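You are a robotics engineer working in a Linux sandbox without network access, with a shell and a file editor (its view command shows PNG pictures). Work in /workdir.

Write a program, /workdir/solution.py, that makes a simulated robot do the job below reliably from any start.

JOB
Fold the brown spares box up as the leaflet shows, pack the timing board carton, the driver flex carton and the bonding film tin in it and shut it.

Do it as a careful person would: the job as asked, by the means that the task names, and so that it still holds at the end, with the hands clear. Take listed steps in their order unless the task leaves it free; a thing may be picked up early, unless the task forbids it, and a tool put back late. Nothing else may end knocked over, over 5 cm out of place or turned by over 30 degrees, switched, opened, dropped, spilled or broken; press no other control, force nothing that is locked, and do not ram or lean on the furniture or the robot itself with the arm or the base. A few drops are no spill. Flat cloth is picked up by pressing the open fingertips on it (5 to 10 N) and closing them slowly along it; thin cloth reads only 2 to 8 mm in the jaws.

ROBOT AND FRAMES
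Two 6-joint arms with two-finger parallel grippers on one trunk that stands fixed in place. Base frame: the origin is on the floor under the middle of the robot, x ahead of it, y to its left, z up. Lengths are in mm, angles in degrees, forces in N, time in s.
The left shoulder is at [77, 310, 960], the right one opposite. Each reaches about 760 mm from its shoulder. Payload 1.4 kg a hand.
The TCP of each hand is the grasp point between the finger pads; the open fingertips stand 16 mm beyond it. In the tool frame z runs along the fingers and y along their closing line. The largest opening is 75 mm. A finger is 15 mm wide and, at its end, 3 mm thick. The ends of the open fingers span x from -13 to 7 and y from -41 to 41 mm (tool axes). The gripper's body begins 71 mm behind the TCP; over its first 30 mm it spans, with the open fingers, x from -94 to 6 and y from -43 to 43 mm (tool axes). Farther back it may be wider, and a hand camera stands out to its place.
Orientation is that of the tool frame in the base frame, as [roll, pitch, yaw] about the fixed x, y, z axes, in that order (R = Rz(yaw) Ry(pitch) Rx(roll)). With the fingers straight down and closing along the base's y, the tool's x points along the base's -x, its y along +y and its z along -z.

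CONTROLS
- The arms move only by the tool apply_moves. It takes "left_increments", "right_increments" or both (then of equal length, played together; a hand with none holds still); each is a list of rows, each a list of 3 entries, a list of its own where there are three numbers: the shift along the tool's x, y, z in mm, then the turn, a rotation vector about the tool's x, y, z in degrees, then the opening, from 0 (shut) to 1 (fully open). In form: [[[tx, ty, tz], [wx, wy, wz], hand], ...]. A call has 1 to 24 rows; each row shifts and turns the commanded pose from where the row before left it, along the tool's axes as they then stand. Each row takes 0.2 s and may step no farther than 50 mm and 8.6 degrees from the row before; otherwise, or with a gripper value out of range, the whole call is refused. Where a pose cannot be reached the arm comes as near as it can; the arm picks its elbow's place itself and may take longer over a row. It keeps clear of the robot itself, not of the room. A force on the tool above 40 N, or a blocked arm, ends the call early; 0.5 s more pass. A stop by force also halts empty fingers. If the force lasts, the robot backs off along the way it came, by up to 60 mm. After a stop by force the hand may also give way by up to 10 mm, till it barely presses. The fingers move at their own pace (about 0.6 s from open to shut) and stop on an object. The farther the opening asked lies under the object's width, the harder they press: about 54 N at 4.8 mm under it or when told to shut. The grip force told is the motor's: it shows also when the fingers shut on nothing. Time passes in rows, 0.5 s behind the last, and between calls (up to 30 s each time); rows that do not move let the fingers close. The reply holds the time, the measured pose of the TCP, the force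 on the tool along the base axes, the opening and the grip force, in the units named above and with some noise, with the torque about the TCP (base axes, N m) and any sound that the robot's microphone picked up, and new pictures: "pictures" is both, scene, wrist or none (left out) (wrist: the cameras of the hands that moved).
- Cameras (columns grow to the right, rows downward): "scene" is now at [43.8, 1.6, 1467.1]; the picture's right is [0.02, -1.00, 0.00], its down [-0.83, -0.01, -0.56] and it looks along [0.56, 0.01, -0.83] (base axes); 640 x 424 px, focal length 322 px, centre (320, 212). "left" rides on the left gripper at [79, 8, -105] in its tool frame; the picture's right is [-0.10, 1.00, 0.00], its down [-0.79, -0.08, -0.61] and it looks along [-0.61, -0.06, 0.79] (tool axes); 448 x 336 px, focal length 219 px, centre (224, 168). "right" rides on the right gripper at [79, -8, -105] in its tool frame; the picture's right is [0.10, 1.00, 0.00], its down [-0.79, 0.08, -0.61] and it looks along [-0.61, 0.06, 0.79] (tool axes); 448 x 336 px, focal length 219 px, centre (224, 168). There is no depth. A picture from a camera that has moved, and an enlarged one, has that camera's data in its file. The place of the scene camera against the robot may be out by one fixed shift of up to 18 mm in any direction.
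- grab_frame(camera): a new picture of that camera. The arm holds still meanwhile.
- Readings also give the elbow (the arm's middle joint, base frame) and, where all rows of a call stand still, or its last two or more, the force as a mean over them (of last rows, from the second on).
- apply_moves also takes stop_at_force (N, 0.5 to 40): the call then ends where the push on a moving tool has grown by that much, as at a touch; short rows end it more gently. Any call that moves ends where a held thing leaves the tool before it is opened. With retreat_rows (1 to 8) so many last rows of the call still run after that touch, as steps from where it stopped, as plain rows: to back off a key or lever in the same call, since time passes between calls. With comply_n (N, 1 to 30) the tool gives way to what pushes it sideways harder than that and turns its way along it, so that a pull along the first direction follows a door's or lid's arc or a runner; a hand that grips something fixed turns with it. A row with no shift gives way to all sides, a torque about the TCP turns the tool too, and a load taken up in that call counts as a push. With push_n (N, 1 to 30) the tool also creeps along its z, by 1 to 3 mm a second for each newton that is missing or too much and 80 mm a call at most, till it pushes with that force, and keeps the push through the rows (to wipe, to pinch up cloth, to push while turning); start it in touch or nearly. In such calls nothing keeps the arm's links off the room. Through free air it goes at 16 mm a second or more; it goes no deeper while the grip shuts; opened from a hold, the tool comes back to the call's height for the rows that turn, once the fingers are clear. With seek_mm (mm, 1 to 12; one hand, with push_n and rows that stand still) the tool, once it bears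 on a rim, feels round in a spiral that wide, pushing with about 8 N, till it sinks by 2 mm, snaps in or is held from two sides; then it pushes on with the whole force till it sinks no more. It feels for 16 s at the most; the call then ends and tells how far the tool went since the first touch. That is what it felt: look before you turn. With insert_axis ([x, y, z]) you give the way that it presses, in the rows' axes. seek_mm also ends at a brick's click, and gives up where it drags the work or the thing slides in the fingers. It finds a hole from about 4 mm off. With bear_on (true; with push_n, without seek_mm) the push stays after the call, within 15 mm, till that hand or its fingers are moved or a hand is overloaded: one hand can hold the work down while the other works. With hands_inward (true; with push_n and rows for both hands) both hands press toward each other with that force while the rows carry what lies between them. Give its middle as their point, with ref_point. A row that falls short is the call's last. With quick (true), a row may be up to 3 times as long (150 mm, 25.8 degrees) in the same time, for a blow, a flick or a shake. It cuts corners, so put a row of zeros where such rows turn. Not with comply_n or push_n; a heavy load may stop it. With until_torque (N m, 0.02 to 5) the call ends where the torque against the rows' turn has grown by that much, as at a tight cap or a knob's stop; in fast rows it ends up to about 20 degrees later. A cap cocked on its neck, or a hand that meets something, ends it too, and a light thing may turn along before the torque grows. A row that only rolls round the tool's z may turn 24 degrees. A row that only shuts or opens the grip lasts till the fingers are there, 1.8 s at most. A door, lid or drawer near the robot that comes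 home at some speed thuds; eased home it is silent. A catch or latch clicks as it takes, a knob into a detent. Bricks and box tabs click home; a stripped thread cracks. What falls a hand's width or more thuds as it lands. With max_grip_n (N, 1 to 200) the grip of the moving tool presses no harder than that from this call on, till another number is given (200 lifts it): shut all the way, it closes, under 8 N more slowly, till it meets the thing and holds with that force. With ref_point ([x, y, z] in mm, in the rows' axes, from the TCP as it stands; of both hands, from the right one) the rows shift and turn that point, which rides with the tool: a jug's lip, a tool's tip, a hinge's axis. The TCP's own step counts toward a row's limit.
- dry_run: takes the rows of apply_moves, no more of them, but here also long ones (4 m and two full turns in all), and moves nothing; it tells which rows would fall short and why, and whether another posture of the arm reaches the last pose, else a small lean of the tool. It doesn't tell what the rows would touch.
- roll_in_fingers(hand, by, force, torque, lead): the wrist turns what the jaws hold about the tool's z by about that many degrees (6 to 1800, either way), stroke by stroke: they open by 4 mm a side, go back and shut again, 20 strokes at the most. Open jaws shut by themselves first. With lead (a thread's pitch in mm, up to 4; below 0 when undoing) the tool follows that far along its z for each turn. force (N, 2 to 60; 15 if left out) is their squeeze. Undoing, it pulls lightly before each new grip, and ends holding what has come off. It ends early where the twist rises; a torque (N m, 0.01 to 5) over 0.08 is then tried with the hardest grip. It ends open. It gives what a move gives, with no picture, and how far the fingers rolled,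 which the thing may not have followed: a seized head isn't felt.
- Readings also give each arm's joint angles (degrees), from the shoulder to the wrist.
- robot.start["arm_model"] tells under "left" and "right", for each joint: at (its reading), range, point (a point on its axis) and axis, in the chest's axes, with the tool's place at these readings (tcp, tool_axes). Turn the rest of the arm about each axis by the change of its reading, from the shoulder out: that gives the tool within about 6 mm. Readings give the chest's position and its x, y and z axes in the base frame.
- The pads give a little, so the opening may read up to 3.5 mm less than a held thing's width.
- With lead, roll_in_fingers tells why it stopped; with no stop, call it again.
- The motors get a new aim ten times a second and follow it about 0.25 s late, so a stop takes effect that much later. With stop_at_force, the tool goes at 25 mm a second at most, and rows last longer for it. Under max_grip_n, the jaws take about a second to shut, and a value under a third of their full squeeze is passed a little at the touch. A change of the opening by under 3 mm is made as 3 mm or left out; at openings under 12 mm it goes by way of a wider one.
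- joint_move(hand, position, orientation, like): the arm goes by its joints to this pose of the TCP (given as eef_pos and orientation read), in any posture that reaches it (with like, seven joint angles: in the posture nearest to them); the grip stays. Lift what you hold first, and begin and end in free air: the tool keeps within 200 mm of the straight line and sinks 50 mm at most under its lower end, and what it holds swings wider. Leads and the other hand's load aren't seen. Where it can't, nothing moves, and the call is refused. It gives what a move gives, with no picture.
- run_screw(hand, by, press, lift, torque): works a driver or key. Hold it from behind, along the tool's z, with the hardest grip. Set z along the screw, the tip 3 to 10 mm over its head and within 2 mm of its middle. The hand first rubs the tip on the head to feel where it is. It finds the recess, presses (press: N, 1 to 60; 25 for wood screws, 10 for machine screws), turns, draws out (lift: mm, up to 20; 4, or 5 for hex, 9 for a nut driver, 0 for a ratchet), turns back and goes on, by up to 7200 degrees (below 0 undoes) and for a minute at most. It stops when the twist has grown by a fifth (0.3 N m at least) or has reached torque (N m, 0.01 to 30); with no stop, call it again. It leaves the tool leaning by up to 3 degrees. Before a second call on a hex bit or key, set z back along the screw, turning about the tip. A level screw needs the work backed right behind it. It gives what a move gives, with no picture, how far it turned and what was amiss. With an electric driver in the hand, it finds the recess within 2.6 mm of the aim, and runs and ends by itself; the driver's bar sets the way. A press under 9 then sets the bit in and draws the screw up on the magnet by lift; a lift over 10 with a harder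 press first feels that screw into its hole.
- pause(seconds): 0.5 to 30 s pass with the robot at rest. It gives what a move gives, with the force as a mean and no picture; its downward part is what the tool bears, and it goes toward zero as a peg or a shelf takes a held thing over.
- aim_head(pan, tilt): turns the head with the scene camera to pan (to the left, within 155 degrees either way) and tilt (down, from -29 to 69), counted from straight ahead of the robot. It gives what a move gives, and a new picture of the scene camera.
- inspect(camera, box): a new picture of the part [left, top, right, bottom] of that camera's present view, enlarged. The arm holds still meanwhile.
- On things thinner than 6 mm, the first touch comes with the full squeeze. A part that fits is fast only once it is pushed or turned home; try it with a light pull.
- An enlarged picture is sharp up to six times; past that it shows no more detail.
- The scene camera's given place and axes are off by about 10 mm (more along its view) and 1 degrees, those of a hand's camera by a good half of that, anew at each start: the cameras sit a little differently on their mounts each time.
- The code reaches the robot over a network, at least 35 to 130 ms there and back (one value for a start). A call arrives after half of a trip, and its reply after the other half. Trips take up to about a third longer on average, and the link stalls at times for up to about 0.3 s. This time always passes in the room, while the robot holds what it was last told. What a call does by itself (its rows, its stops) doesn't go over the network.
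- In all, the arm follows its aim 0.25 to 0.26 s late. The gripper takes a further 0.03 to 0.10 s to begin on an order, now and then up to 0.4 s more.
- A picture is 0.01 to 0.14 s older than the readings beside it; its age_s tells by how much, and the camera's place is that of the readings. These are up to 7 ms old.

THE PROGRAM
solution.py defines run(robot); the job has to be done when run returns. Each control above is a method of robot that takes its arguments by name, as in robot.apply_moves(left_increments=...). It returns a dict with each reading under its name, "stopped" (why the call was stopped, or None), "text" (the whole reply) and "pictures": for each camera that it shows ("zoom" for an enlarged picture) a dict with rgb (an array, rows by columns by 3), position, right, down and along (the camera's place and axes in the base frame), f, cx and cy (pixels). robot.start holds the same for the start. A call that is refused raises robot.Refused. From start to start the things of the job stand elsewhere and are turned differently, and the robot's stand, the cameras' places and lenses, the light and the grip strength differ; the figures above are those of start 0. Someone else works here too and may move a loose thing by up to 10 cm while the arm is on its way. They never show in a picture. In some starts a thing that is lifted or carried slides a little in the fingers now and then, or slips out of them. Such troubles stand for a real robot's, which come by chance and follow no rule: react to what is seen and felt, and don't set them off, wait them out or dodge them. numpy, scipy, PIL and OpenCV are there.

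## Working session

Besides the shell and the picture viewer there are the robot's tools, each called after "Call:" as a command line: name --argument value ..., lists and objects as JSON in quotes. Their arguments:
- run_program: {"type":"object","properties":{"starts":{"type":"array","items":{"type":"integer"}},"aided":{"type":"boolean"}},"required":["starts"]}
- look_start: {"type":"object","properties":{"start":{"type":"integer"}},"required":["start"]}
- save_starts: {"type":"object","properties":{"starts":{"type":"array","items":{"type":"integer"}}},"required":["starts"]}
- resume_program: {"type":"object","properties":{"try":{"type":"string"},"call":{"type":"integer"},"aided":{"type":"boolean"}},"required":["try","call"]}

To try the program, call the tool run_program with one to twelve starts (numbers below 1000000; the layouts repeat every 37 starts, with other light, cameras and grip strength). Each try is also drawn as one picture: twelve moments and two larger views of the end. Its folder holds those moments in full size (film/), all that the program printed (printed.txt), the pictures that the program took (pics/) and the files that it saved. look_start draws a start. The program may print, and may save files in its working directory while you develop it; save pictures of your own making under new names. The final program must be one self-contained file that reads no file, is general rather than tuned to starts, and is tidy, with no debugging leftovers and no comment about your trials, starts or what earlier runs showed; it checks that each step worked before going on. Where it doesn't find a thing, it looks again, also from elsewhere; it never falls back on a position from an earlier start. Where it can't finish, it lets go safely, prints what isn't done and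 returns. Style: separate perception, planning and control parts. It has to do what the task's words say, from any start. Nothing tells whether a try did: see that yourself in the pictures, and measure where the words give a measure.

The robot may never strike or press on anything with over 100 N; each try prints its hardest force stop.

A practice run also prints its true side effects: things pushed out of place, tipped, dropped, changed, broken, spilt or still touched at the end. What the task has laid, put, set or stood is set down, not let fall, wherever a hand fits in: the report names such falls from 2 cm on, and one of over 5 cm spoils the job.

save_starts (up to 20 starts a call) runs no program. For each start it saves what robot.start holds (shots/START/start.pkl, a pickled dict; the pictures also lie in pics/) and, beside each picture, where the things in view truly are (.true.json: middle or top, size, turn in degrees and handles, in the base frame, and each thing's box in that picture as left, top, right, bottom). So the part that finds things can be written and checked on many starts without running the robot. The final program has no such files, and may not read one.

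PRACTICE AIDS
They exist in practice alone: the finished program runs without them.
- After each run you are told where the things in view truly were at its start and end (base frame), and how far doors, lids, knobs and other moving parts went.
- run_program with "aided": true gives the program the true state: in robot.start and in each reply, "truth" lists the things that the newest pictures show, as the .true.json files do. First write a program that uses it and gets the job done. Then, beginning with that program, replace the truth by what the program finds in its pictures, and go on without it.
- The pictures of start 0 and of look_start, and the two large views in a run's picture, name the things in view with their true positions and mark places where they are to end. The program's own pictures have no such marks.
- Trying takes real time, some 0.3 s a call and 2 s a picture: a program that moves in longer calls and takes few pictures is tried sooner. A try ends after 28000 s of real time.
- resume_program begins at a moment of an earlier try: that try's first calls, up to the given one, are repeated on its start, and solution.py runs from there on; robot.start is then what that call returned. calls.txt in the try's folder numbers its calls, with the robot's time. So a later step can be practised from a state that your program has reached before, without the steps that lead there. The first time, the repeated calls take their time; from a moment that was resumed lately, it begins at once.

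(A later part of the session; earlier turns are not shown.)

```bash
cd /workdir; cat src2/ctl.py src2/bench.py
```

```text
from see import *

# =============================================================================
# Control
# =============================================================================

HANDS = {LEFT: 'left', RIGHT: 'right'}
JOINTS = [0, 1, 3, 4, 5, 6]                                 # the readings that belong to driven joints
LAG = np.array([0.22, 0.95, 0.45, 0.5, 0.57, 0.42])          # how far friction holds each joint back
STIFFNESS = np.radians([80, 80, 80, 10, 10, 10]) * 1000     # of the motors, N mm per degree
FLEX = np.array([0.06, 0.05, 0.1, 0.4, 0.4, 0.4]) / 1000    # beyond the motors, degrees per N mm
PLAY = np.array([0.15, 0.0, 0.0, 0.05, 0.05, 0.05])         # of the gears, to either side
TIP = np.array([0.5, 0.0, 16.0])                            # between the ends of the fingers, in the tool frame
FULL_OPENING = 75.0
FINGER = np.vstack([cuboid((-5.5, 6.5), (0, 3), (16,)), cuboid((-80, 6.5), (0, 26), (-71,))])
PALM = np.vstack([cuboid((-94, 6), (-45, 45), (-71, -101)), cuboid((-84, -4), (-40, 40), (-190,))])
CAMERA_ARM = cuboid((0, 95), (-24, 24), (-90, -125))
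NO_PUSH = np.zeros(3)
TRUNK_CORNER = np.array([159.0, 859.0])                     # x and z of the upper front edge of the robot's stand
# The balls that the robot keeps off its stand: their centres in the tool frame, their radii, and which finger they ride on.
BALL_CENTRES = np.array([[81, 0, -127]] + 2 * [[-71, 0, -80], [-19, 0, -45], [-2, 0, 0]], float)
BALL_RADII = np.array([30] + 2 * [48, 40, 24])
BALL_FINGERS = np.array([0, 1, 1, 1, -1, -1, -1])


def joint_angles(reply, hand):
    return np.array(reply[hand + '_joint angles'])[JOINTS]


def told_pose(reply, hand):
    rotation = Rotation.from_euler('xyz', reply[hand + '_orientation'], degrees=True).as_matrix()
    return frame(rotation, reply[hand + '_eef_pos'])


class Chain:
    """The kinematics of an arm as its controller has them."""

    def __init__(self, start, hand):
        model = start['arm_model'][hand]
        chest = Z * round(start['chest position'][2])
        self.zero = np.array(model['at'])[JOINTS]
        self.low, self.high = np.array(model['range'])[JOINTS].T
        self.points = np.array(model['point'])[JOINTS] + chest
        self.axes = np.array(model['axis'])[JOINTS]
        self.tool = frame(orthonormal(*model['tool_axes']), model['tcp'] + chest)

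    def links(self, angles):
        """The tool's pose, and a point and the axis of each joint."""
        pose, points, axes = np.eye(4), [], []
        for point, axis, angle in zip(self.points, self.axes, angles - self.zero):
            points.append(apply(pose, point))
            axes.append(pose[:3, :3] @ axis)
            pose = pose @ turn_about(point, axis, angle)
        return pose @ self.tool, np.array(points), np.array(axes)

    def pose(self, angles):
        return self.links(angles)[0]

    def solve(self, target, angles):
        """The joint angles near the given ones that reach the target, or None."""
        scale = np.array([1, 1, 1, 3, 3, 3.0])
        for _ in range(60):
            pose, points, axes = self.links(angles)
            error = np.r_[target[:3, 3] - pose[:3, 3], rotvec(target[:3, :3] @ pose[:3, :3].T)] * scale
            if np.abs(error).max() < 0.02:
                return angles
            slopes = np.vstack([np.radians(np.cross(axes, pose[:3, 3] - points).T), axes.T]) * scale[:, None]
            change = np.linalg.solve(slopes.T @ slopes + 0.01 * np.eye(6), slopes.T @ error)
            angles = np.clip(angles + change * min(1, 20 / np.abs(change).max()), self.low, self.high)
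        return None

    def trunk_margin(self, angles, opening):
        centres = apply(self.pose(angles), BALL_CENTRES + np.outer(BALL_FINGERS, Y * opening / 2))
        return (np.linalg.norm(np.maximum(centres[:, ::2] - TRUNK_CORNER, 0), axis=1) - BALL_RADII).min()

    def joint_margin(self, angles):
        return min(*(angles - self.low), *(self.high - angles), angles[2] - 30)

    def torques(self, angles, point, force):
        """The joint torques with which this point of the tool pushes with this force."""
        pose, points, axes = self.links(angles)
        return np.cross(axes, apply(pose, point) - points) @ force

    def weight_torques(self, angles):
        """The joint torques that carry the arm's own weight."""
        pose, points, axes = self.links(angles)
        middles = (points[1:4] + points[2:5]) / 2
        centres = [*middles, apply(pose, [-44, 0, -150]), apply(pose, [-35, 0, -90])]
        torques = np.zeros(6)
        for link, (centre, weight) in enumerate(zip(centres, (13.7, 9.8, 4.4, 3.9, 6.9)), 2):
            torques[:link] += weight * np.cross(axes[:link], centre - points[:link])[:, 2]
        return torques


class Step:
    """What an arm is to do at one moment. What is left out stays as it was."""

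    def __init__(self, pose=None, opening=None, push=None, point=None, angles=None):
        self.pose = pose            # of the tool
        self.opening = opening      # of the fingers
        self.push = push            # the force with which the tool is to push
        self.point = point          # the point of the tool that pushes
        self.angles = angles        # of the joints, worked out from the pose

    def towards(self, other, part, angles):
        """The step that lies this part of the way to another one."""
        def blend(mine, its):
            return mine if its is None else mine + (np.asarray(its, float) - mine) * part
        return Step(None, blend(self.opening, other.opening), blend(self.push, other.push),
                    blend(self.point, other.point), angles)


class Arm:
    """One soft arm: where it truly is, and the command that brings it to a pose with a push."""

    def __init__(self, start, hand):
        self.hand = hand
        self.chain = Chain(start, hand)
        self.camera = inverse(told_pose(start, hand)) @ View(start['pictures'][hand]).pose
        self.offsets = np.zeros(6)          # true joint angles less their readings
        self.mount = np.eye(4)              # true place of the arm's foot against its told one
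        self.lens = np.eye(4)               # true place of the hand camera against its told one
        self.sightings = 0                  # from how many these errors are known
        self.read(start)
        self.goal = Step(opening=self.width, point=TIP)
        self.forget_command()

    def read(self, reply):
        """Takes the joint angles from the told pose, which is given more finely than they are."""
        coarse = joint_angles(reply, self.hand)
        fine = self.chain.solve(told_pose(reply, self.hand), coarse)
        self.width = reply[self.hand + '_grip_width']
        self.reading = coarse if fine is None or np.abs(fine - coarse).max() > 0.3 else fine

    def forget_command(self):
        """Takes the present readings as the command, as the robot does after a stop."""
        self.command = self.reading.copy()
        self.lead = np.zeros(6)             # against the friction
        self.trim = np.zeros(6)             # against the error that was left
        self.goal = Step(None, self.goal.opening, NO_PUSH, self.goal.point, self.angles)

    def slack(self, angles, strain):
        """How far the links lie beyond the readings when the command leads these by the strain."""
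        friction = np.clip(strain, -LAG, LAG)
        torques = self.chain.weight_torques(angles) + STIFFNESS * (strain - friction)
        return self.offsets - FLEX * torques - PLAY * friction / LAG

    @property
    def angles(self):
        return self.reading + self.slack(self.reading, self.command - self.reading)

    @property
    def pose(self):
        return self.pose_at(self.angles)

    @property
    def aim(self):
        return self.pose_at(self.goal.angles)

    @property
    def miss(self):
        """How far the pushing point is from its goal."""
        return apply(self.pose, self.goal.point) - apply(self.aim, self.goal.point)

    def pose_at(self, angles):
        return self.mount @ self.chain.pose(angles)

    def fingers(self):
        """The corners of each finger."""
        return [apply(self.pose, (FINGER + Y * self.width / 2) * [1, way, 1]) for way in (1, -1)]

    def solids(self):
        """The corners of convex solids that enclose the arm and the hand."""
        joints = apply(self.mount, self.chain.links(self.angles)[1])[:, None] + cuboid(*[(-45, 45)] * 3)
        links = [np.vstack(pair) for pair in zip(joints[1:], joints[2:])]
        return links + [apply(self.pose, PALM), apply(self.pose, CAMERA_ARM)] + self.fingers()

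    def solve(self, pose, near, opening=0.0):
        angles = self.chain.solve(inverse(self.mount) @ pose, near)
        return angles if angles is not None and self.chain.trunk_margin(angles - self.offsets, opening) > 0 else None

    def line(self, steps, stride=20.0, turn=5.0, rise=4.0, last=None, least=1):
        """A path along straight lines through the steps, by at most this stride, turn and rise of force a row."""
        path = [last or self.goal]
        for step in steps:
            first = path[-1]
            start = self.pose_at(first.angles)
            end = start if step.pose is None else step.pose
            count = max(least, steps_between(start, end, stride, turn))
            if step.push is not None:
                count = max(count, int(np.ceil(length(step.push - first.push) / rise)))
            for k in range(1, count + 1):
                row = first.towards(step, k / count, None)
                row.angles = self.solve(between(start, end, k / count), path[-1].angles, row.opening)
                if row.angles is None:
                    raise Trouble(f'the {self.hand} hand cannot reach {end[:3, 3].round()}')
                path.append(row)
        return path[1:]

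    def rest_of(self, path):
        """The part of a path that lies ahead."""
        return path[np.argmin([length(step.angles - self.angles) for step in path]):]

    def command_for(self, step):
        """The command for the next step: it leads by the friction and by the push."""
        change = step.angles - self.goal.angles
        self.lead = np.clip(self.lead + 6 * change, -LAG, LAG)
        self.trim *= 0.97 ** np.abs(change).max()
        self.goal = step
        strain = self.lead + self.trim + self.chain.torques(step.angles, step.point, step.push) / STIFFNESS
        command = step.angles - self.slack(step.angles, strain) + strain
        return np.clip(command, self.chain.low + 0.1, self.chain.high - 0.1)

    def correct(self):
        """Changes lead and trim so that the joints make up what they still lack."""
        lack = self.goal.angles - self.angles
        pose, points, axes = self.chain.links(self.angles)
        levers = np.linalg.norm(np.cross(axes, apply(pose, self.goal.point) - points), axis=1)
        lacking = np.abs(np.radians(lack)) * levers > 0.5
        sliding = np.sign(lack) * self.lead > 0.5 * LAG
        self.trim += np.where(lacking & sliding, 0.8 * lack, 0)
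        self.trim[lacking & ~sliding] = 0
        self.lead = np.where(lacking & ~sliding, np.sign(lack) * LAG * 0.7, self.lead)

    def push_lacking(self, axes):
        """The further push, along these axes, that would bring the pushing point to its goal."""
        levers = np.array([self.chain.torques(self.goal.angles, self.goal.point, axis) for axis in axes])
        compliance = np.radians(levers / STIFFNESS) @ levers.T
        return -np.linalg.solve(compliance, axes @ self.miss) @ axes

    def rows_needed(self, command):
        return steps_between(self.chain.pose(self.command), self.chain.pose(command), 44, 7.6)

    def rows(self, command, count):
        """That many rows of apply_moves, which lead to the command."""
        poses = [self.chain.pose(self.command + (command - self.command) * k / count) for k in range(count + 1)]
        self.command = command
        twists = [twist_of(inverse(first) @ last) for first, last in zip(poses, poses[1:])]
        opening = float(np.clip(self.goal.opening / FULL_OPENING, 0, 1))
        return [[twist[:3].tolist(), twist[3:].tolist(), opening] for twist in twists]

    def calibrate(self, sightings):
        """Fits the arm's errors to sightings (reading, command, true pose of the camera, its covariance)."""
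        spread = np.r_[[3.0] * 6, 6, 6, 6, 0.7, 0.7, 0.7, 15, 15, 15, 1, 1, 2]
        self.offsets = np.zeros(6)
        angles = [reading + self.slack(reading, command - reading) for reading, command, *_ in sightings]
        noise = np.diag([0.3, 0.3, 0.3, 0.1, 0.1, 0.1]) ** 2
        whiteners = [np.linalg.inv(np.linalg.cholesky(covariance + noise)) for *_, covariance in sightings]

        def mount(errors):
            return shift(self.chain.points[0]) @ nudge(errors[12:]) @ shift(-self.chain.points[0])

        def misses(errors):
            foot, lens = mount(errors), self.camera @ nudge(errors[6:12])
            twists = [whitener @ twist_of(inverse(seen) @ foot @ self.chain.pose(q + errors[:6]) @ lens)
                      for q, whitener, (_, _, seen, _) in zip(angles, whiteners, sightings)]
            return np.r_[np.ravel(twists), errors / spread]

        errors = least_squares(misses, np.zeros(18), x_scale=spread, max_nfev=6).x
        fit = least_squares(misses, errors, x_scale=spread, loss='soft_l1', f_scale=2, max_nfev=10)
        self.offsets, self.lens, self.mount = fit.x[:6], nudge(fit.x[6:12]), mount(fit.x)
        self.goal.angles = self.angles
        return float(np.median(np.abs(fit.fun[:-18])))


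class Rig:
    """Both arms and the cameras."""

    def __init__(self, robot):
        self.robot = robot
        self.arms = {side: Arm(robot.start, hand) for side, hand in HANDS.items()}
        self.casts = {camera: colour_cast(picture) for camera, picture in robot.start['pictures'].items()}
        self.head = None                    # the latest wide view of the scene camera
        self.head_error = np.eye(4)         # true pose of that camera against its told one
        self.ignored = []                   # sets of points that mark what is of no concern in its views
        self.clock = robot.start['clock']
        self.clicks = 0

    def note(self, reply):
        self.clock = reply['clock']
        self.clicks += (reply.get('heard') or '').count('click')
        for arm in self.arms.values():
            arm.read(reply)
        return reply

    def synchronise(self, side):
        """Makes the robot's command and the one kept here the same, by a move to a stated pose."""
        arm = self.arms[side]
        pose = arm.chain.pose(arm.command)
        orientation = Rotation.from_matrix(pose[:3, :3]).as_euler('xyz', degrees=True)
        try:
            self.note(self.robot.joint_move(hand=arm.hand, position=pose[:3, 3].tolist(), orientation=orientation.tolist(),
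                                            like=np.insert(arm.command, 2, 0).tolist()))
        except self.robot.Refused:
            arm.forget_command()

    def play(self, paths, **options):
        """Runs the arms together along their paths, given by side."""
        rows = {self.arms[side]: [] for side in paths}
        held = {arm: arm.width for arm in rows if arm.goal.opening == 0 and arm.width > 1.5}
        for k in range(max(map(len, paths.values()))):
            commands = {arm: arm.command_for(path[min(k, len(path) - 1)]) for arm, path in zip(rows, paths.values())}
            count = max(arm.rows_needed(command) for arm, command in commands.items())
            for arm, command in commands.items():
                rows[arm] += arm.rows(command, count)
        for first in range(0, max(map(len, rows.values())), 24):
            increments = {arm.hand + '_increments': each[first:first + 24] for arm, each in rows.items()}
            try:
                reply = self.note(self.robot.apply_moves(**increments, **options))
                hitch = reply['stopped'] or ('out of reach' if 'out of reach' in reply['text'] else None)
            except self.robot.Refused as refusal:
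                hitch = str(refusal)
            if hitch:
                rest = {side: arm.rest_of(paths.get(side, [arm.goal])) for side, arm in self.arms.items()}
                for side in SIDES:
                    self.arms[side].forget_command()
                for side in SIDES:
                    self.synchronise(side)
                if any(arm.width < width / 2 for arm, width in held.items()):
                    raise Trouble('a thing has slipped out of the fingers')
                if 'left the tool' not in hitch:
                    raise Trouble(f'a move was cut short ({hitch})')
                return self.play(rest)      # only a panel has slid from between fingers that were guiding it

    def move(self, side, *steps, stride=20.0, turn=5.0, **options):
        self.play({side: self.arms[side].line(steps, stride, turn)}, **options)

    def move_both(self, steps, stride=20.0, turn=5.0, **options):
        """Moves the hands through their steps, given by side, so that they reach each step together."""
        paths = {side: [self.arms[side].goal] for side in steps}
        for together in zip(*steps.values()):
            count = max(len(self.arms[side].line([step], stride, turn, last=paths[side][-1]))
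                        for side, step in zip(steps, together))
            for side, step in zip(steps, together):
                paths[side] += self.arms[side].line([step], last=paths[side][-1], least=count)
        self.play({side: path[1:] for side, path in paths.items()}, **options)

    def steer(self, side, *steps, axes=np.eye(3), stride=6.0, most=7.0):
        """Follows the steps against an uncertain resistance, mending the push along these axes after each short move."""
        arm, extra = self.arms[side], np.zeros(3)
        for row in arm.line(steps, stride):
            row.push = row.push + extra
            self.play({side: [row]})
            extra = extra + 0.7 * arm.push_lacking(np.array(axes))
            extra *= most / max(length(extra), most)

    def settle(self, *sides, within=1.2):
        """Corrects the commands till the hands, in free air, are at their goals."""
        for _ in range(4):
            astray = [side for side in sides if length(self.arms[side].miss) > within]
            if not astray:
                return
            for side in astray:
                self.arms[side].correct()
            self.play({side: [self.arms[side].goal] for side in astray})

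    def grip(self, side, force, thickness, what):
        """Shuts the fingers with this force and checks that something of this thickness is between them."""
        self.move(side, Step(opening=0), max_grip_n=force)
        if abs(self.arms[side].width - thickness) > 4:
            self.move(side, Step(), Step())
        self.check_grip(side, thickness, what)

    def check_grip(self, side, thickness, what):
        if not max(1.0, thickness - 6) < self.arms[side].width < thickness + 6:
            raise Trouble(f'the {HANDS[side]} hand does not hold {what}')

    def wait(self, seconds):
        self.note(self.robot.pause(seconds=seconds))

    def turn_head(self, pan, tilt):
        self.note(self.robot.aim_head(pan=pan, tilt=tilt))

    def picture(self, camera):
        return View(self.robot.grab_frame(camera=camera)['pictures'][camera], self.casts[camera])

    def hand_view(self, side):
        """A picture of this hand's camera, with the camera's true pose."""
        arm = self.arms[side]
        view = self.picture(arm.hand)
        view.pose = arm.pose @ arm.camera @ arm.lens
        view.hide(arm.fingers(), 12)
        return view

    def from_head(self, view, pose):
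        view.pose = pose
        view.hide([solid for arm in self.arms.values() for solid in arm.solids()] + self.ignored, round(view.focal / 120))
        return view

    def scene_view(self):
        view = self.picture('scene')
        self.head = self.from_head(view, self.head_error @ view.pose)
        return self.head

    def close_view(self, points, margin):
        """An enlarged picture of the scene camera that shows these points with a margin in mm."""
        pixels = self.head.project(points[:, None] + cuboid((-margin, margin), (-margin, margin), (0,))).reshape(-1, 2)
        size = np.array(self.head.rgb.shape[1::-1], float)
        half = size / 2 * min(1.0, (np.ptp(pixels, axis=0) / size).max())
        middle = np.clip((pixels.min(0) + pixels.max(0)) / 2, half, size - half)
        box = [int(round(edge)) for edge in (*(middle - half), *(middle + half))]
        picture = self.robot.inspect(camera='scene', box=box)['pictures']['zoom']
        return self.from_head(View(picture, self.casts['scene']), self.head.pose)

    def shift_world(self, correction):
        """Moves the frame in which all places are given."""
        self.head_error = correction @ self.head_error
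        self.head.pose = correction @ self.head.pose
        for arm in self.arms.values():
            arm.mount = correction @ arm.mount
from ctl import *

# =============================================================================
# What is known of the things on the table
# =============================================================================

BENCH_HEIGHT = 740.0    # a first guess; the blank's size in the pictures corrects it


class Bench:
    def __init__(self, rig):
        self.rig = rig
        self.box = level(400, 0, BENCH_HEIGHT, 0)
        self.folds = dict(FLAT)
        self.items = {}             # the pose of each item when it was last seen
        self.room = None
        self.last_card = None       # where the card's colour was when the box was last found

    @property
    def table(self):
        return self.box[2, 3]

    def obstacles(self, but=None):
        """Points on the edges of the box and of the items."""
        return np.vstack([panel_edges(self.box, self.folds)]
                         + [apply(pose, item.points) for item, pose in self.items.items() if item is not but])

    def find_blank(self):
        """Finds the flat blank and, from it, the table's plane. Turns the head if need be."""
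        for pan in (None, 0, 25, -25):
            if pan is not None:
                self.rig.turn_head(pan, 58)
            self.rig.head_error = np.eye(4)
            view = self.rig.scene_view()
            seen = search_box(view, self.box, FLAT, np.inf, 180)
            for each in (view, self.rig.close_view(apply(seen, RIM), 30)):
                camera, _, fitting = locate_camera(each, seen, (8, 5, 3, 2, 2))
                seen = each.pose @ inverse(camera) @ seen
            if fitting > 0.4 * len(RIM):
                self.box = level(*seen[:3, 3], yaw_of(seen))
                self.rig.head_error = self.box @ inverse(seen)
                return
        raise Trouble('the flat box is nowhere to be seen')

    def take_bearings(self):
        """Ties the frame to the arms' true feet, and finds the free part of the table."""
        feet = [apply(arm.mount, arm.chain.points[0]) - arm.chain.points[0] for arm in self.rig.arms.values()]
        correction = shift(-np.mean(feet, axis=0))
        self.rig.shift_world(correction)
        self.box = correction @ self.box
        self.room = Room(self.rig.head, self.table)
        self.rig.ignored = self.room.drawings

    def find_box(self, *free, held=False):
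        """Finds the box and measures the free creases. A box that is held can only be close to where it is thought to be."""
        view = self.rig.scene_view()
        try:
            self.box, self.folds = self.measure_box(view, free, *((25, 12) if held else (160, 60)))
        except Trouble:
            if held:
                raise
            self.box, self.folds = self.measure_box(view, free, np.inf, 180)
        self.last_card = view.card

    def measure_box(self, view, free, distance, turn):
        box, folds = self.box, self.folds
        for _ in range(2 if free else 1):
            folds = search_folds(view, box, folds, free)
            box = search_box(view, box, folds, distance, turn)
        close = self.rig.close_view(np.vstack(panel_corners(box, folds)), 35)
        box, folds, share = locate_box(close, box, folds, free)
        if share < 0.35:
            raise Trouble('the box does not look as it should')
        return box, folds

    def box_has_moved(self):
        """Whether card shows, near the box, where there was none, and the box then proves to lie elsewhere."""
        view = self.rig.scene_view()
        near = ndimage.distance_transform_edt(view.silhouette(self.box, self.folds) == 0)
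        new = ndimage.distance_transform_edt(self.last_card == 0) > 2.5
        if (view.card * (new & (near > 2.5) & (near < 40))).sum() < 60:
            return False
        return not is_near(self.box, self.measure_box(view, (), 130, 30)[0], 5, 2)

    def resting_place(self, place):
        """The place, at the height of the table or of the box's floor, whichever lies there."""
        inside = (np.abs(apply(inverse(self.box), place)[:2]) < PANELS['base'].outline.max(0)).all()
        return np.r_[place[:2], self.table + CARD * inside]

    def find_item(self, item):
        """Finds the item with the scene camera, among the places that have its colour."""
        for place in item_candidates(self.rig.head, item, self.table):
            near = self.resting_place(place)
            if self.spot_item(self.rig.close_view(near[None], 85), item, near):
                return True
        return False

    def spot_item(self, view, item, near):
        pose = locate_item(view, item, near)
        if pose is not None:
            self.items[item] = pose
        return pose is not None

    def is_packed(self, item):
        """Whether the item, when last seen, lay in its place in the box, clear of where the flap and the wings come down."""
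        x, y, _ = apply(inverse(self.box) @ self.items[item], item.points).T
        offsets = [apart(self.items[item], berth) for berth in item.berths(self.box)]
        in_place = any(distance < 10 and (item.round or turn < 12) for distance, turn in offsets)
        return in_place and y.min() > -53 and np.abs(x).max() < 78
```

```bash
cd /workdir; cat src2/plan.py
```

```text
from bench import *

# =============================================================================
# Planning: ways through free air
# =============================================================================

HAND_CORNERS = np.array([[x, y, z] for x, z, half in ((6, 16, 41), (-94, -71, 43), (92, -105, 21))
                         for y in (-half, half)])


def upright(heading):
    """The tool pointing straight down, with its x axis (the camera's side) along this level heading."""
    return np.column_stack([heading, np.cross(-Z, heading), -Z])


def leaning(heading, lean):
    """The tool with its camera towards this heading and its top leaning that way too."""
    return rot(np.cross(Z, heading), lean) @ upright(heading)


def tool_at(rotation, place, point=TIP):
    """The pose of the tool that is turned so and has this point of it at this place."""
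    return frame(rotation, place - rotation @ point)


def raised(pose, height):
    return shift(Z * height) @ pose


def drawn_back(pose, distance):
    return pose @ shift(-Z * distance)


def parking_pose(side, table):
    return frame(upright(-X), [260, -side * 440, table + 220])


def lookout_poses(side, table):
    """Poses from which a hand's camera sees its half of the table."""
    return [frame(upright(-X), [x, -side * y, table + 230]) for x, y in ((420, 380), (420, 160), (300, 250))]


def headroom(pose, obstacles):
    """How far the pose has to be raised for the hand to pass over the table and over what stands near it."""
    corners = apply(pose, HAND_CORNERS)
    near = np.linalg.norm(obstacles[:, None, :2] - corners[:, :2], axis=2).min(1) < 75
    floor = obstacles[near, 2].max(initial=obstacles[:, 2].min() + 46) + 20
    return max(0.0, floor - corners[:, 2].min())


def posture_above(arm, pose, height, near):
    """The joint angles for the pose, raised by as much of this height as the arm can reach."""
    for part, seed in product((1, 0.8, 0.6, 0.4, 0), (near, arm.chain.zero)):
        angles = arm.solve(raised(pose, part * height), seed)
        if angles is not None:
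            return angles
    raise Trouble(f'the {arm.hand} hand cannot reach {pose[:3, 3].round()}')


def transit(arm, step, obstacles):
    """A path that rises over the obstacles, swings to above the step's pose and comes straight down to it."""
    first, last = (posture_above(arm, pose, headroom(pose, obstacles), arm.goal.angles) for pose in (arm.aim, step.pose))
    path = arm.line([Step(arm.pose_at(first), push=NO_PUSH)], stride=25)
    swing = np.linspace(first, last, int(np.abs(last - first).max() / 6) + 2)
    heights = ndimage.maximum_filter1d([headroom(arm.pose_at(angles), obstacles) for angles in swing], 3)
    for angles, height in zip(swing[1:], heights[1:]):
        path.append(path[-1].towards(step, 1, posture_above(arm, arm.pose_at(angles), height, angles)))
    return path + arm.line([step], stride=25, last=path[-1])


def margins(arm, poses, opening=0.0):
    """How far the arm has stayed from its joints' limits, from being stretched and from the trunk, up to each pose."""
    found, angles = np.full(len(poses), -np.inf), arm.chain.zero
    for k, pose in enumerate(poses):
        angles = arm.solve(pose, angles, opening)
        if angles is None:
            break
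        readings = angles - arm.offsets
        found[k] = min(arm.chain.joint_margin(angles), arm.chain.joint_margin(readings), arm.chain.trunk_margin(readings, opening))
    return np.minimum.accumulate(found)


def ease(arm, poses, opening=0.0):
    return margins(arm, poses, opening)[-1]


def survey_poses(arm, side, box):
    """Varied poses from which the hand's camera sees the flat blank, ordered so that the ways are short."""
    chance = np.random.default_rng(0)
    farthest = apply(box, RIM)[:, 0].max() - 60
    postures = []
    for spread in np.linspace(0, 1, 2000):      # the middle of the blank first, then its outer parts too
        rotation = (rot(Z, side * chance.uniform(-60, 100)) @ rot(X, chance.uniform(-35, 35))
                    @ rot(Y, chance.uniform(-25, 30)) @ upright(-X))
        spot = apply(box, [chance.uniform(-70, 70) * (1 + spread), chance.uniform(-80, 60 + 200 * spread), 0])
        pose = tool_at(rotation, spot - rotation @ [-0.4, 0, 0.92] * chance.uniform(180, 250), arm.camera[:3, 3])
        corners = apply(pose, HAND_CORNERS)
        if corners[:, 2].min() > box[2, 3] + 75 and 190 < corners[:, 0].min() and corners[:, 0].max() < farthest:
            if ease(arm, [pose], FULL_OPENING) > 6:
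                postures.append(arm.solve(pose, arm.chain.zero))
        if len(postures) == 60:
            break
    if len(postures) < 5:
        raise Trouble(f'the blank lies out of reach of the {arm.hand} hand')
    postures = np.array(postures)
    scaled = postures / postures.std(0)
    chosen = [0]
    while len(chosen) < min(12, len(postures) / 4):
        chosen.append(np.linalg.norm(scaled[:, None] - scaled[chosen], axis=2).min(1).argmax())
    ordered = [arm.goal.angles]
    while chosen:
        nearest = min(chosen, key=lambda k: np.abs(postures[k] - ordered[-1]).max())
        chosen.remove(nearest)
        ordered.append(postures[nearest])
    return [arm.pose_at(angles) for angles in ordered[1:]]


# =============================================================================
# Planning: where the box stands for each part of the job, and its ways there
# =============================================================================

STATIONS = {'sides': [(370, 0, -90)],                                       # x, y and yaw; the best first
            'front': [(420, -20, -55), (420, -35, -44), (420, -50, -34)],
            'lid': [(478, -105, 22)],
            'shut': [(420, -60, 0)]}
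DRAG_SPOTS = [(68, -149), (110, -98), (110, 92), (105, 168), (105, 208), (54, 264)]    # near corners of panels


def kept_from_leaflet(box, folds, room):
    return shift(X * min(0.0, room.short_of_leaflet(np.vstack(panel_corners(box, folds))).min() - 5)) @ box


def station(name, folds, room, table):
    """The box's pose in which the arms best reach what they have to, as far as the table allows."""
    for x, y, yaw in STATIONS[name]:
        box = kept_from_leaflet(level(max(x, room.edge + 150) if name == 'front' else x, y, table, yaw), folds, room)
        if box[0, 3] > x - 12:
            break
    return box


def sliding_way(box, goal, folds, room):
    """The poses through which the box slides to the goal."""
    return [box] + [kept_from_leaflet(between(box, goal, part), folds, room) for part in np.linspace(0, 1, 9)[1:]]


def stroke_way(box, goal, room, share=1.0):
    """The poses of the flat blank in one stroke towards the goal."""
    middle = apply(box, BLANK_MIDDLE)
    offset = apply(goal, BLANK_MIDDLE) - middle
    offset *= 120 / max(length(offset), 120)
    turn = np.clip(wrap(yaw_of(goal) - yaw_of(box)), -50, 50)
    poses = [shift(offset * part) @ turn_about(middle, Z, turn * part) @ box for part in np.linspace(0, share, 7)]
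    return [box] + [kept_from_leaflet(pose, FLAT, room) for pose in poses[1:]]


def drag_stroke(arms, boxes, room):
    """For each hand, the fingertip's poses that slide the blank through the box poses; None if there are none."""
    tracks = [np.array([apply(box, [side * x, y, CARD]) for box in boxes]) for x, y in DRAG_SPOTS for side in SIDES]
    choices = {LEFT: [], RIGHT: []}
    for (side, arm), track in product(arms.items(), tracks):
        if track[:, 0].min() > max(room.edge + 20, 260) and (side * track[:, 1]).max() < 40:
            towards_foot = (arm.chain.points[0] - track.mean(0)) * [1, 1, 0]
            poses = [tool_at(leaning(towards_foot / length(towards_foot), 20), place) for place in track]
            margin = min(ease(arm, poses), ease(arm, [shift(-20 * X - 7 * Z) @ pose for pose in poses]))
            if margin > 3 and room.short_of_leaflet(track).min() > 80:
                choices[side].append((min(margin, 15), track, poses))
    best, stroke = 0, None
    for (left_margin, left_track, left_poses), (right_margin, right_track, right_poses) in product(*choices.values()):
        gap = (left_track - right_track)[:, 1].min()
        score = min(gap, 220) + 3 * min(left_margin, right_margin)
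        if gap > 140 and score > best:
            best, stroke = score, {LEFT: left_poses, RIGHT: right_poses}
    return stroke


class Footprint:
    """The part of the table that the box sweeps over in the course of the job."""

    CELL = 4.0
    ORIGIN = np.array([0.0, -700.0])

    def __init__(self, box, folds, room, by_way_of=None):
        table, boxes = box[2, 3], [box] if by_way_of is None else sliding_way(box, by_way_of, folds, room)
        sides, front = (station(name, FLAT, room, table) for name in ('sides', 'front'))
        lid, shut = (station(name, TRAY, room, table) for name in ('lid', 'shut'))
        if folds['side', LEFT] < 45:
            for _ in range(5):
                boxes += stroke_way(boxes[-1], sides, room)
        if folds['front'] < 80:
            boxes += sliding_way(boxes[-1], front, FLAT, room)
        sweep = [(each, folds) for each in boxes]
        for first, last in ((boxes[-1], lid), (lid, front), (front, shut)):
            sweep += [(each, TRAY) for each in sliding_way(first, last, TRAY, room)]
        shapes = [(corners[:, :2] - self.ORIGIN) / self.CELL for each in sweep for corners in panel_corners(*each)]
        self.distances = ndimage.distance_transform_edt(filled((350, 250), shapes) == 0) * self.CELL

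    def distance(self, points):
        return sample(self.distances, (points[..., :2] - self.ORIGIN) / self.CELL, 0.0)


# =============================================================================
# Planning: the fingers on the box
# =============================================================================

OUTER, INNER = 1, -1


def crease_frame(name, along=0.0):
    """A frame on the table under this place of a panel's crease: x towards the panel's free edge, z up."""
    panel = PANELS[name]
    outward = np.cross(Z, panel.axis)
    return frame(np.column_stack([outward, -panel.axis, Z]), panel.crease * [1, 1, 0] + along * np.abs(panel.axis))


class Jaws:
    """Steps for jaws that close across a crease. Places and pushes are given along the crease frame's x and z."""

    def __init__(self, crease, facing, lean=0):
        self.crease, self.facing, self.lean = crease, facing, lean
        self.outward = crease[:3, 0]

    def fingertip(self, finger, width):
        return TIP + finger * self.facing * Y * width / 2 + X * 6 * np.sign(self.lean)

    def step(self, finger, x, z, tilt, width, push=(0, 0), opening=None):
        """This finger's tip at a place, with the top of the tool tilted inward."""
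        point = self.fingertip(finger, width)
        rotation = rot(Y, -tilt) @ leaning(self.facing * Y, self.lean)
        return Step(self.crease @ tool_at(rotation, np.array([x, 0, z]), point), width if opening is None else opening,
                    self.crease[:3, :3] @ [push[0], 0, push[1]], point)

    def fingers(self):
        """The makers of steps for the outer finger, for the middle between the fingers and for the inner finger."""
        return [partial(self.step, finger) for finger in (OUTER, 0, INNER)]

    def place(self, pose, finger=0, width=0):
        """Where a fingertip, or else the middle between them, is when the tool has this pose."""
        return apply(inverse(self.crease) @ pose, self.fingertip(finger, width))[::2]


def fingertip_on(box, side, x, y, z, lean, forward=0):
    """The shut fingers of this side's hand on a place of its half of the box, their top leaning outward and forward."""
    return box @ tool_at(rot(Y, side * lean) @ leaning(-Y, forward), np.array([side * x, y, z]))


def side_wall_grip(side):
    return tool_at(upright(-Y), np.array([side * 86.5, 10, CARD + 8]))


def front_wall_grip(x):
    return tool_at(upright(-X), np.array([x, -65.6, 9]))


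def box_under(pose, grip, table):
    """The level pose of the box that a hand in this pose holds with this grip."""
    yaw = yaw_of(pose @ inverse(grip))
    return level(*(pose[:3, 3] - rot(Z, yaw) @ grip[:3, 3])[:2], table, yaw)


def tipped(box, angle):
    """The box tipped forward over the foot of its front wall."""
    return box @ turn_about(np.array([0, -70.35, 0]), X, angle)


def pinch(panel, tip, along, camera, lean, opening, push):
    """The jaws on both faces of a panel. The tip's place and the ways of fingers and camera are those on the flat blank."""
    rotation = np.column_stack([camera, np.cross(along, camera), along]) @ rot(Y, -lean)
    return Step(panel @ tool_at(rotation, np.array(tip) + Z * CARD / 2), opening, panel[:3, 2] * push, TIP)


def ear_pinch(box, ear, angle, opening=0, back=0, push=0, lean=15, radius=36, offset=0):
    name, side = ear
    end = 1 if name == 'back ear' else -1
    panel = box @ panel_poses({**FLAT, ('side', side): 93, ear: angle})[ear]
    tip = [side * (110.7 + back), end * (65.8 + radius), offset]
    return pinch(panel, tip, -side * X, -end * Y, lean, opening, push)


def ear_reach(box, ear, rest, angle, lean, back=0):
    """The open jaws round an ear that rests at a smaller angle than the one to which they are turned."""
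    return ear_pinch(box, ear, angle, 46, back, lean=lean, radius=30, offset=-35 * np.tan(np.radians(angle - rest)))


def ear_sweep(arm, box, ear, rest):
    """The angle and the lean at which the hand takes an ear and the greatest angle to which it turns it; or None."""
    starts = sorted(product(np.arange(rest, rest + 51, 4), range(15, 46, 5)), key=lambda start: 2 * start[0] + start[1])
    start = next((each for each in starts if ease(arm, [ear_reach(box, ear, rest, *each).pose], 46) > 5), None)
    ends = np.arange(80, 161, 5)
    end = ends[margins(arm, [ear_pinch(box, ear, angle).pose for angle in ends], 20) > 2].max(initial=0)
    return (*start, end) if start and end >= 125 else None


def lid_hold(box, side):
    return fingertip_on(box, side, 72, 148, CARD + 1, 30, 16)


def ear_station(arms, box, folds, room, side):
    """A pose of the box in which this side's ears can be folded: its present one, if that will do."""
    def will_do(pose):
        return ease(arms[-side], [lid_hold(pose, -side)]) > 4 and all(
            ear_sweep(arms[side], pose, ear, folds[ear]) for ear in ears_to_fold(folds, side))

    if will_do(box):
        return box
    x, y, yaw = STATIONS['sides'][0]
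    for error, turn in product((10, 5, 0), (0, 8, 16)):
        pose = kept_from_leaflet(level(x, y, box[2, 3], yaw - side * turn), folds, room)
        if will_do(shift(-error * X) @ pose):
            return pose
    raise Trouble('there is no room to fold the ears')


def ears_to_fold(folds, side):
    return [ear for ear in (('back ear', side), ('front ear', side)) if folds[ear] < 80]


def wing_pinch(box, side, slope, angle, opening=0, back=0):
    panel = box @ panel_poses({**FLAT, 'back': slope, ('wing', side): angle})['wing', side]
    return pinch(panel, [side * 108, 210 + back, 0], -Y, -side * X, -5, opening, 0)


def flap_pinch(box, slope, angle, opening=0, back=0):
    panel = box @ panel_poses({**FLAT, 'back': slope, 'flap': angle})['flap']
    return pinch(panel, [-20, 258.8 + back, 0], -Y, -X, 15, opening, 0)


def lid_pinch(box, slope, bend=0, opening=0, back=0, push=0):
    """The jaws on the lid from beyond its flap. They push as if at the top of the back wall, to spare the lid's crease."""
    poses = panel_poses({**FLAT, 'back': slope, 'lid': bend})
    wall = box @ poses['back']
    pose = pinch(box @ poses['lid'], [-20, 219.8 + back, 0], -Y, -X, 15, opening, 0).pose
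    return Step(pose, opening, wall[:3, 2] * push, apply(inverse(pose) @ wall, [0, 113.8, CARD / 2]))


def counter_hold(box, grip, slope, lift):
    """The hand on the front wall, holding the box down against this lift on the lid."""
    inset = lift * (70 + 138 * cos(slope)) / 4 / max(lift, 5)
    return Step(box @ grip, push=-Z * 4 * min(lift, 5), point=apply(inverse(grip), grip[:3, 3] + [0, inset, -16]))


def lid_spot(slope, bend):
    """The place on the outside of the lid at which a finger pushes it, along x and z of the back crease's frame."""
    face = CARD / 2 * direction(slope + bend - 90)
    return [0, CARD / 2] + 44.8 * direction(slope) + 55 * direction(slope + bend) + face


def lid_push(jaws, slope, bend, rake, push=0, offset=(0, 0), opening=0):
    """A finger on the outside of the lid, with the tool raked by this much from the level."""
    return jaws.step(INNER, *lid_spot(slope, bend) + offset, rake - 90, opening, push * direction(slope + bend + 90))


def lid_straddle(jaws, bend, on_lid, on_wall):
    """One finger behind the upright back wall and the other on the lid, pushing with these forces."""
    span = lid_spot(90, bend) - [CARD / 2, 37]
    rake = np.degrees(np.arctan2(-span[0], span[1]))
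    step = jaws.step(INNER, *lid_spot(90, bend), rake - 90, length(span), on_lid * direction(180 + bend) - [on_wall, 0])
    step.point = jaws.fingertip((on_wall - on_lid) / (on_wall + on_lid) if on_wall else INNER, length(span))
    return step


def flap_edge(bend, angle):
    """The place of the flap's free edge, along x and z of the front crease's frame."""
    y, z = 128 * direction(90 + bend) + 37 * direction(90 + bend + angle) + CARD / 2 * direction(bend + angle)
    return np.array([-138 - y, 44.8 + CARD / 2 + z])


def shoehorn(jaws, place, push=0, tilt=-28, opening=21):
    """One steep finger for the flap to slide on. With the other finger outside the front wall, it ends inside that wall."""
    return jaws.step(INNER, *place, tilt, opening, (-push, 0))


# =============================================================================
# Planning: picking and placing the items
# =============================================================================

class Grasp:
    """A way for a hand to hold an item."""

    PLAY = 14.0     # of the open jaws round the item

    def __init__(self, side, item, yaw, lean):
        self.side, self.item, self.lean = side, item, lean
        self.pose = tool_at(leaning(rot(Z, yaw) @ X, lean), Z * (4 + 6 * sin(abs(lean))))
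        self.width = item.size[0 if yaw % 180 == 90 else 1]

    def step(self, place, height=0.0, opening=0.0, push=0.0):
        return Step(raised(place, height) @ self.pose, opening, -Z * push, TIP)

    def clearance(self, place, obstacles):
        """How far the open hand, round the item in this place, stays from the obstacles."""
        x, y, z = apply(inverse(place @ self.pose), obstacles).T
        depth, y = TIP[2] - z, np.abs(y)
        face = (self.width + self.PLAY) / 2 + np.interp(depth, (0, 28, 80), (2.5, 5.5, 24))
        finger = np.max([-depth, x - 6.5, 0.77 * (-5.5 - 0.84 * depth - x), y - face], axis=0)
        palm = np.max([87 - depth, x - 6.5, -94 - x, y - 45], axis=0)
        camera = np.max([105 - depth, x - 95, -x, y - 24], axis=0)
        return np.min([finger, palm, camera])


def carrying_way(item, first, last, box, obstacles):
    """The poses of an item on a way as low as may be, from above one place to above another, round the box's lid."""
    start, end = (apply(inverse(box), pose[:3, 3]) for pose in (first, last))
    places = [first, last]
    if abs(end[0]) < 86 and abs(start[0]) > 170 and start[1] > end[1]:
        places.insert(1, shift(box[:3, 0] * (np.sign(start[0]) * 170 - end[0])) @ last)
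    way = [first] + [between(one, other, part) for one, other in zip(places, places[1:])
                     for part in np.linspace(0, 1, steps_between(one, other, 12, 5) + 1)[1:]]
    tops = [obstacles[np.linalg.norm(obstacles[:, :2] - pose[:2, 3], axis=1) < item.radius + 15, 2]
            .max(initial=box[2, 3] + 10) for pose in way]
    return [raised(pose, top + 10 - pose[2, 3]) for pose, top in zip(way, ndimage.maximum_filter1d(tops, 5))]


def choose_grasp(arms, item, place, targets, box, obstacles):
    """The grasp with which a hand best takes the item from its place to one of the targets, and that target."""
    options = []
    for side, yaw, lean in product(SIDES, range(0, 360, item.symmetry), (0, 15, -15)):
        grasp = Grasp(side, item, yaw, lean)
        at_place = grasp.clearance(place, obstacles)
        for rank, target in enumerate(targets):
            clearance = min(at_place, grasp.clearance(target, obstacles))
            distance = length((place[:3, 3] - arms[side].chain.points[0])[:2])
            if clearance > 0:
                options.append((min(clearance, 9) - apart(place, target)[1] / 60 - abs(lean) / 15 - distance / 100 - rank / 99,
                                grasp, target))
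    for _, grasp, target in sorted(options, key=lambda option: -option[0]):
        arm = arms[grasp.side]
        if all(ease(arm, [pose @ grasp.pose], FULL_OPENING) > 5 for pose in (place, target)):
            way = [raised(place, 50), *carrying_way(item, place, target, box, obstacles)[::2], target]
            if ease(arm, [pose @ grasp.pose for pose in way], FULL_OPENING) > 3:
                return grasp, target
    raise Trouble(f'there is no way to take the {item.name} where it has to go')


def free_places(item, place, others, footprint, room):
    """Poses for the item on the table, out of the box's way and clear of the other items; the nearest first."""
    spots = cuboid(np.arange(300, 540, 20), np.arange(-420, 421, 20), (place[2, 3],))
    free = ((footprint.distance(spots) > item.radius + 45) & (spots[:, 0] > room.edge + item.radius + 35)
            & (room.short_of_leaflet(spots) > 130))
    for other, pose in others.items():
        free &= np.linalg.norm(spots - pose[:3, 3], axis=1) > item.radius + other.radius + 35
    nearest = sorted(spots[free], key=lambda spot: length(spot - place[:3, 3]))[:8]
    return [frame(place[:3, :3], spot) for spot in nearest]
```

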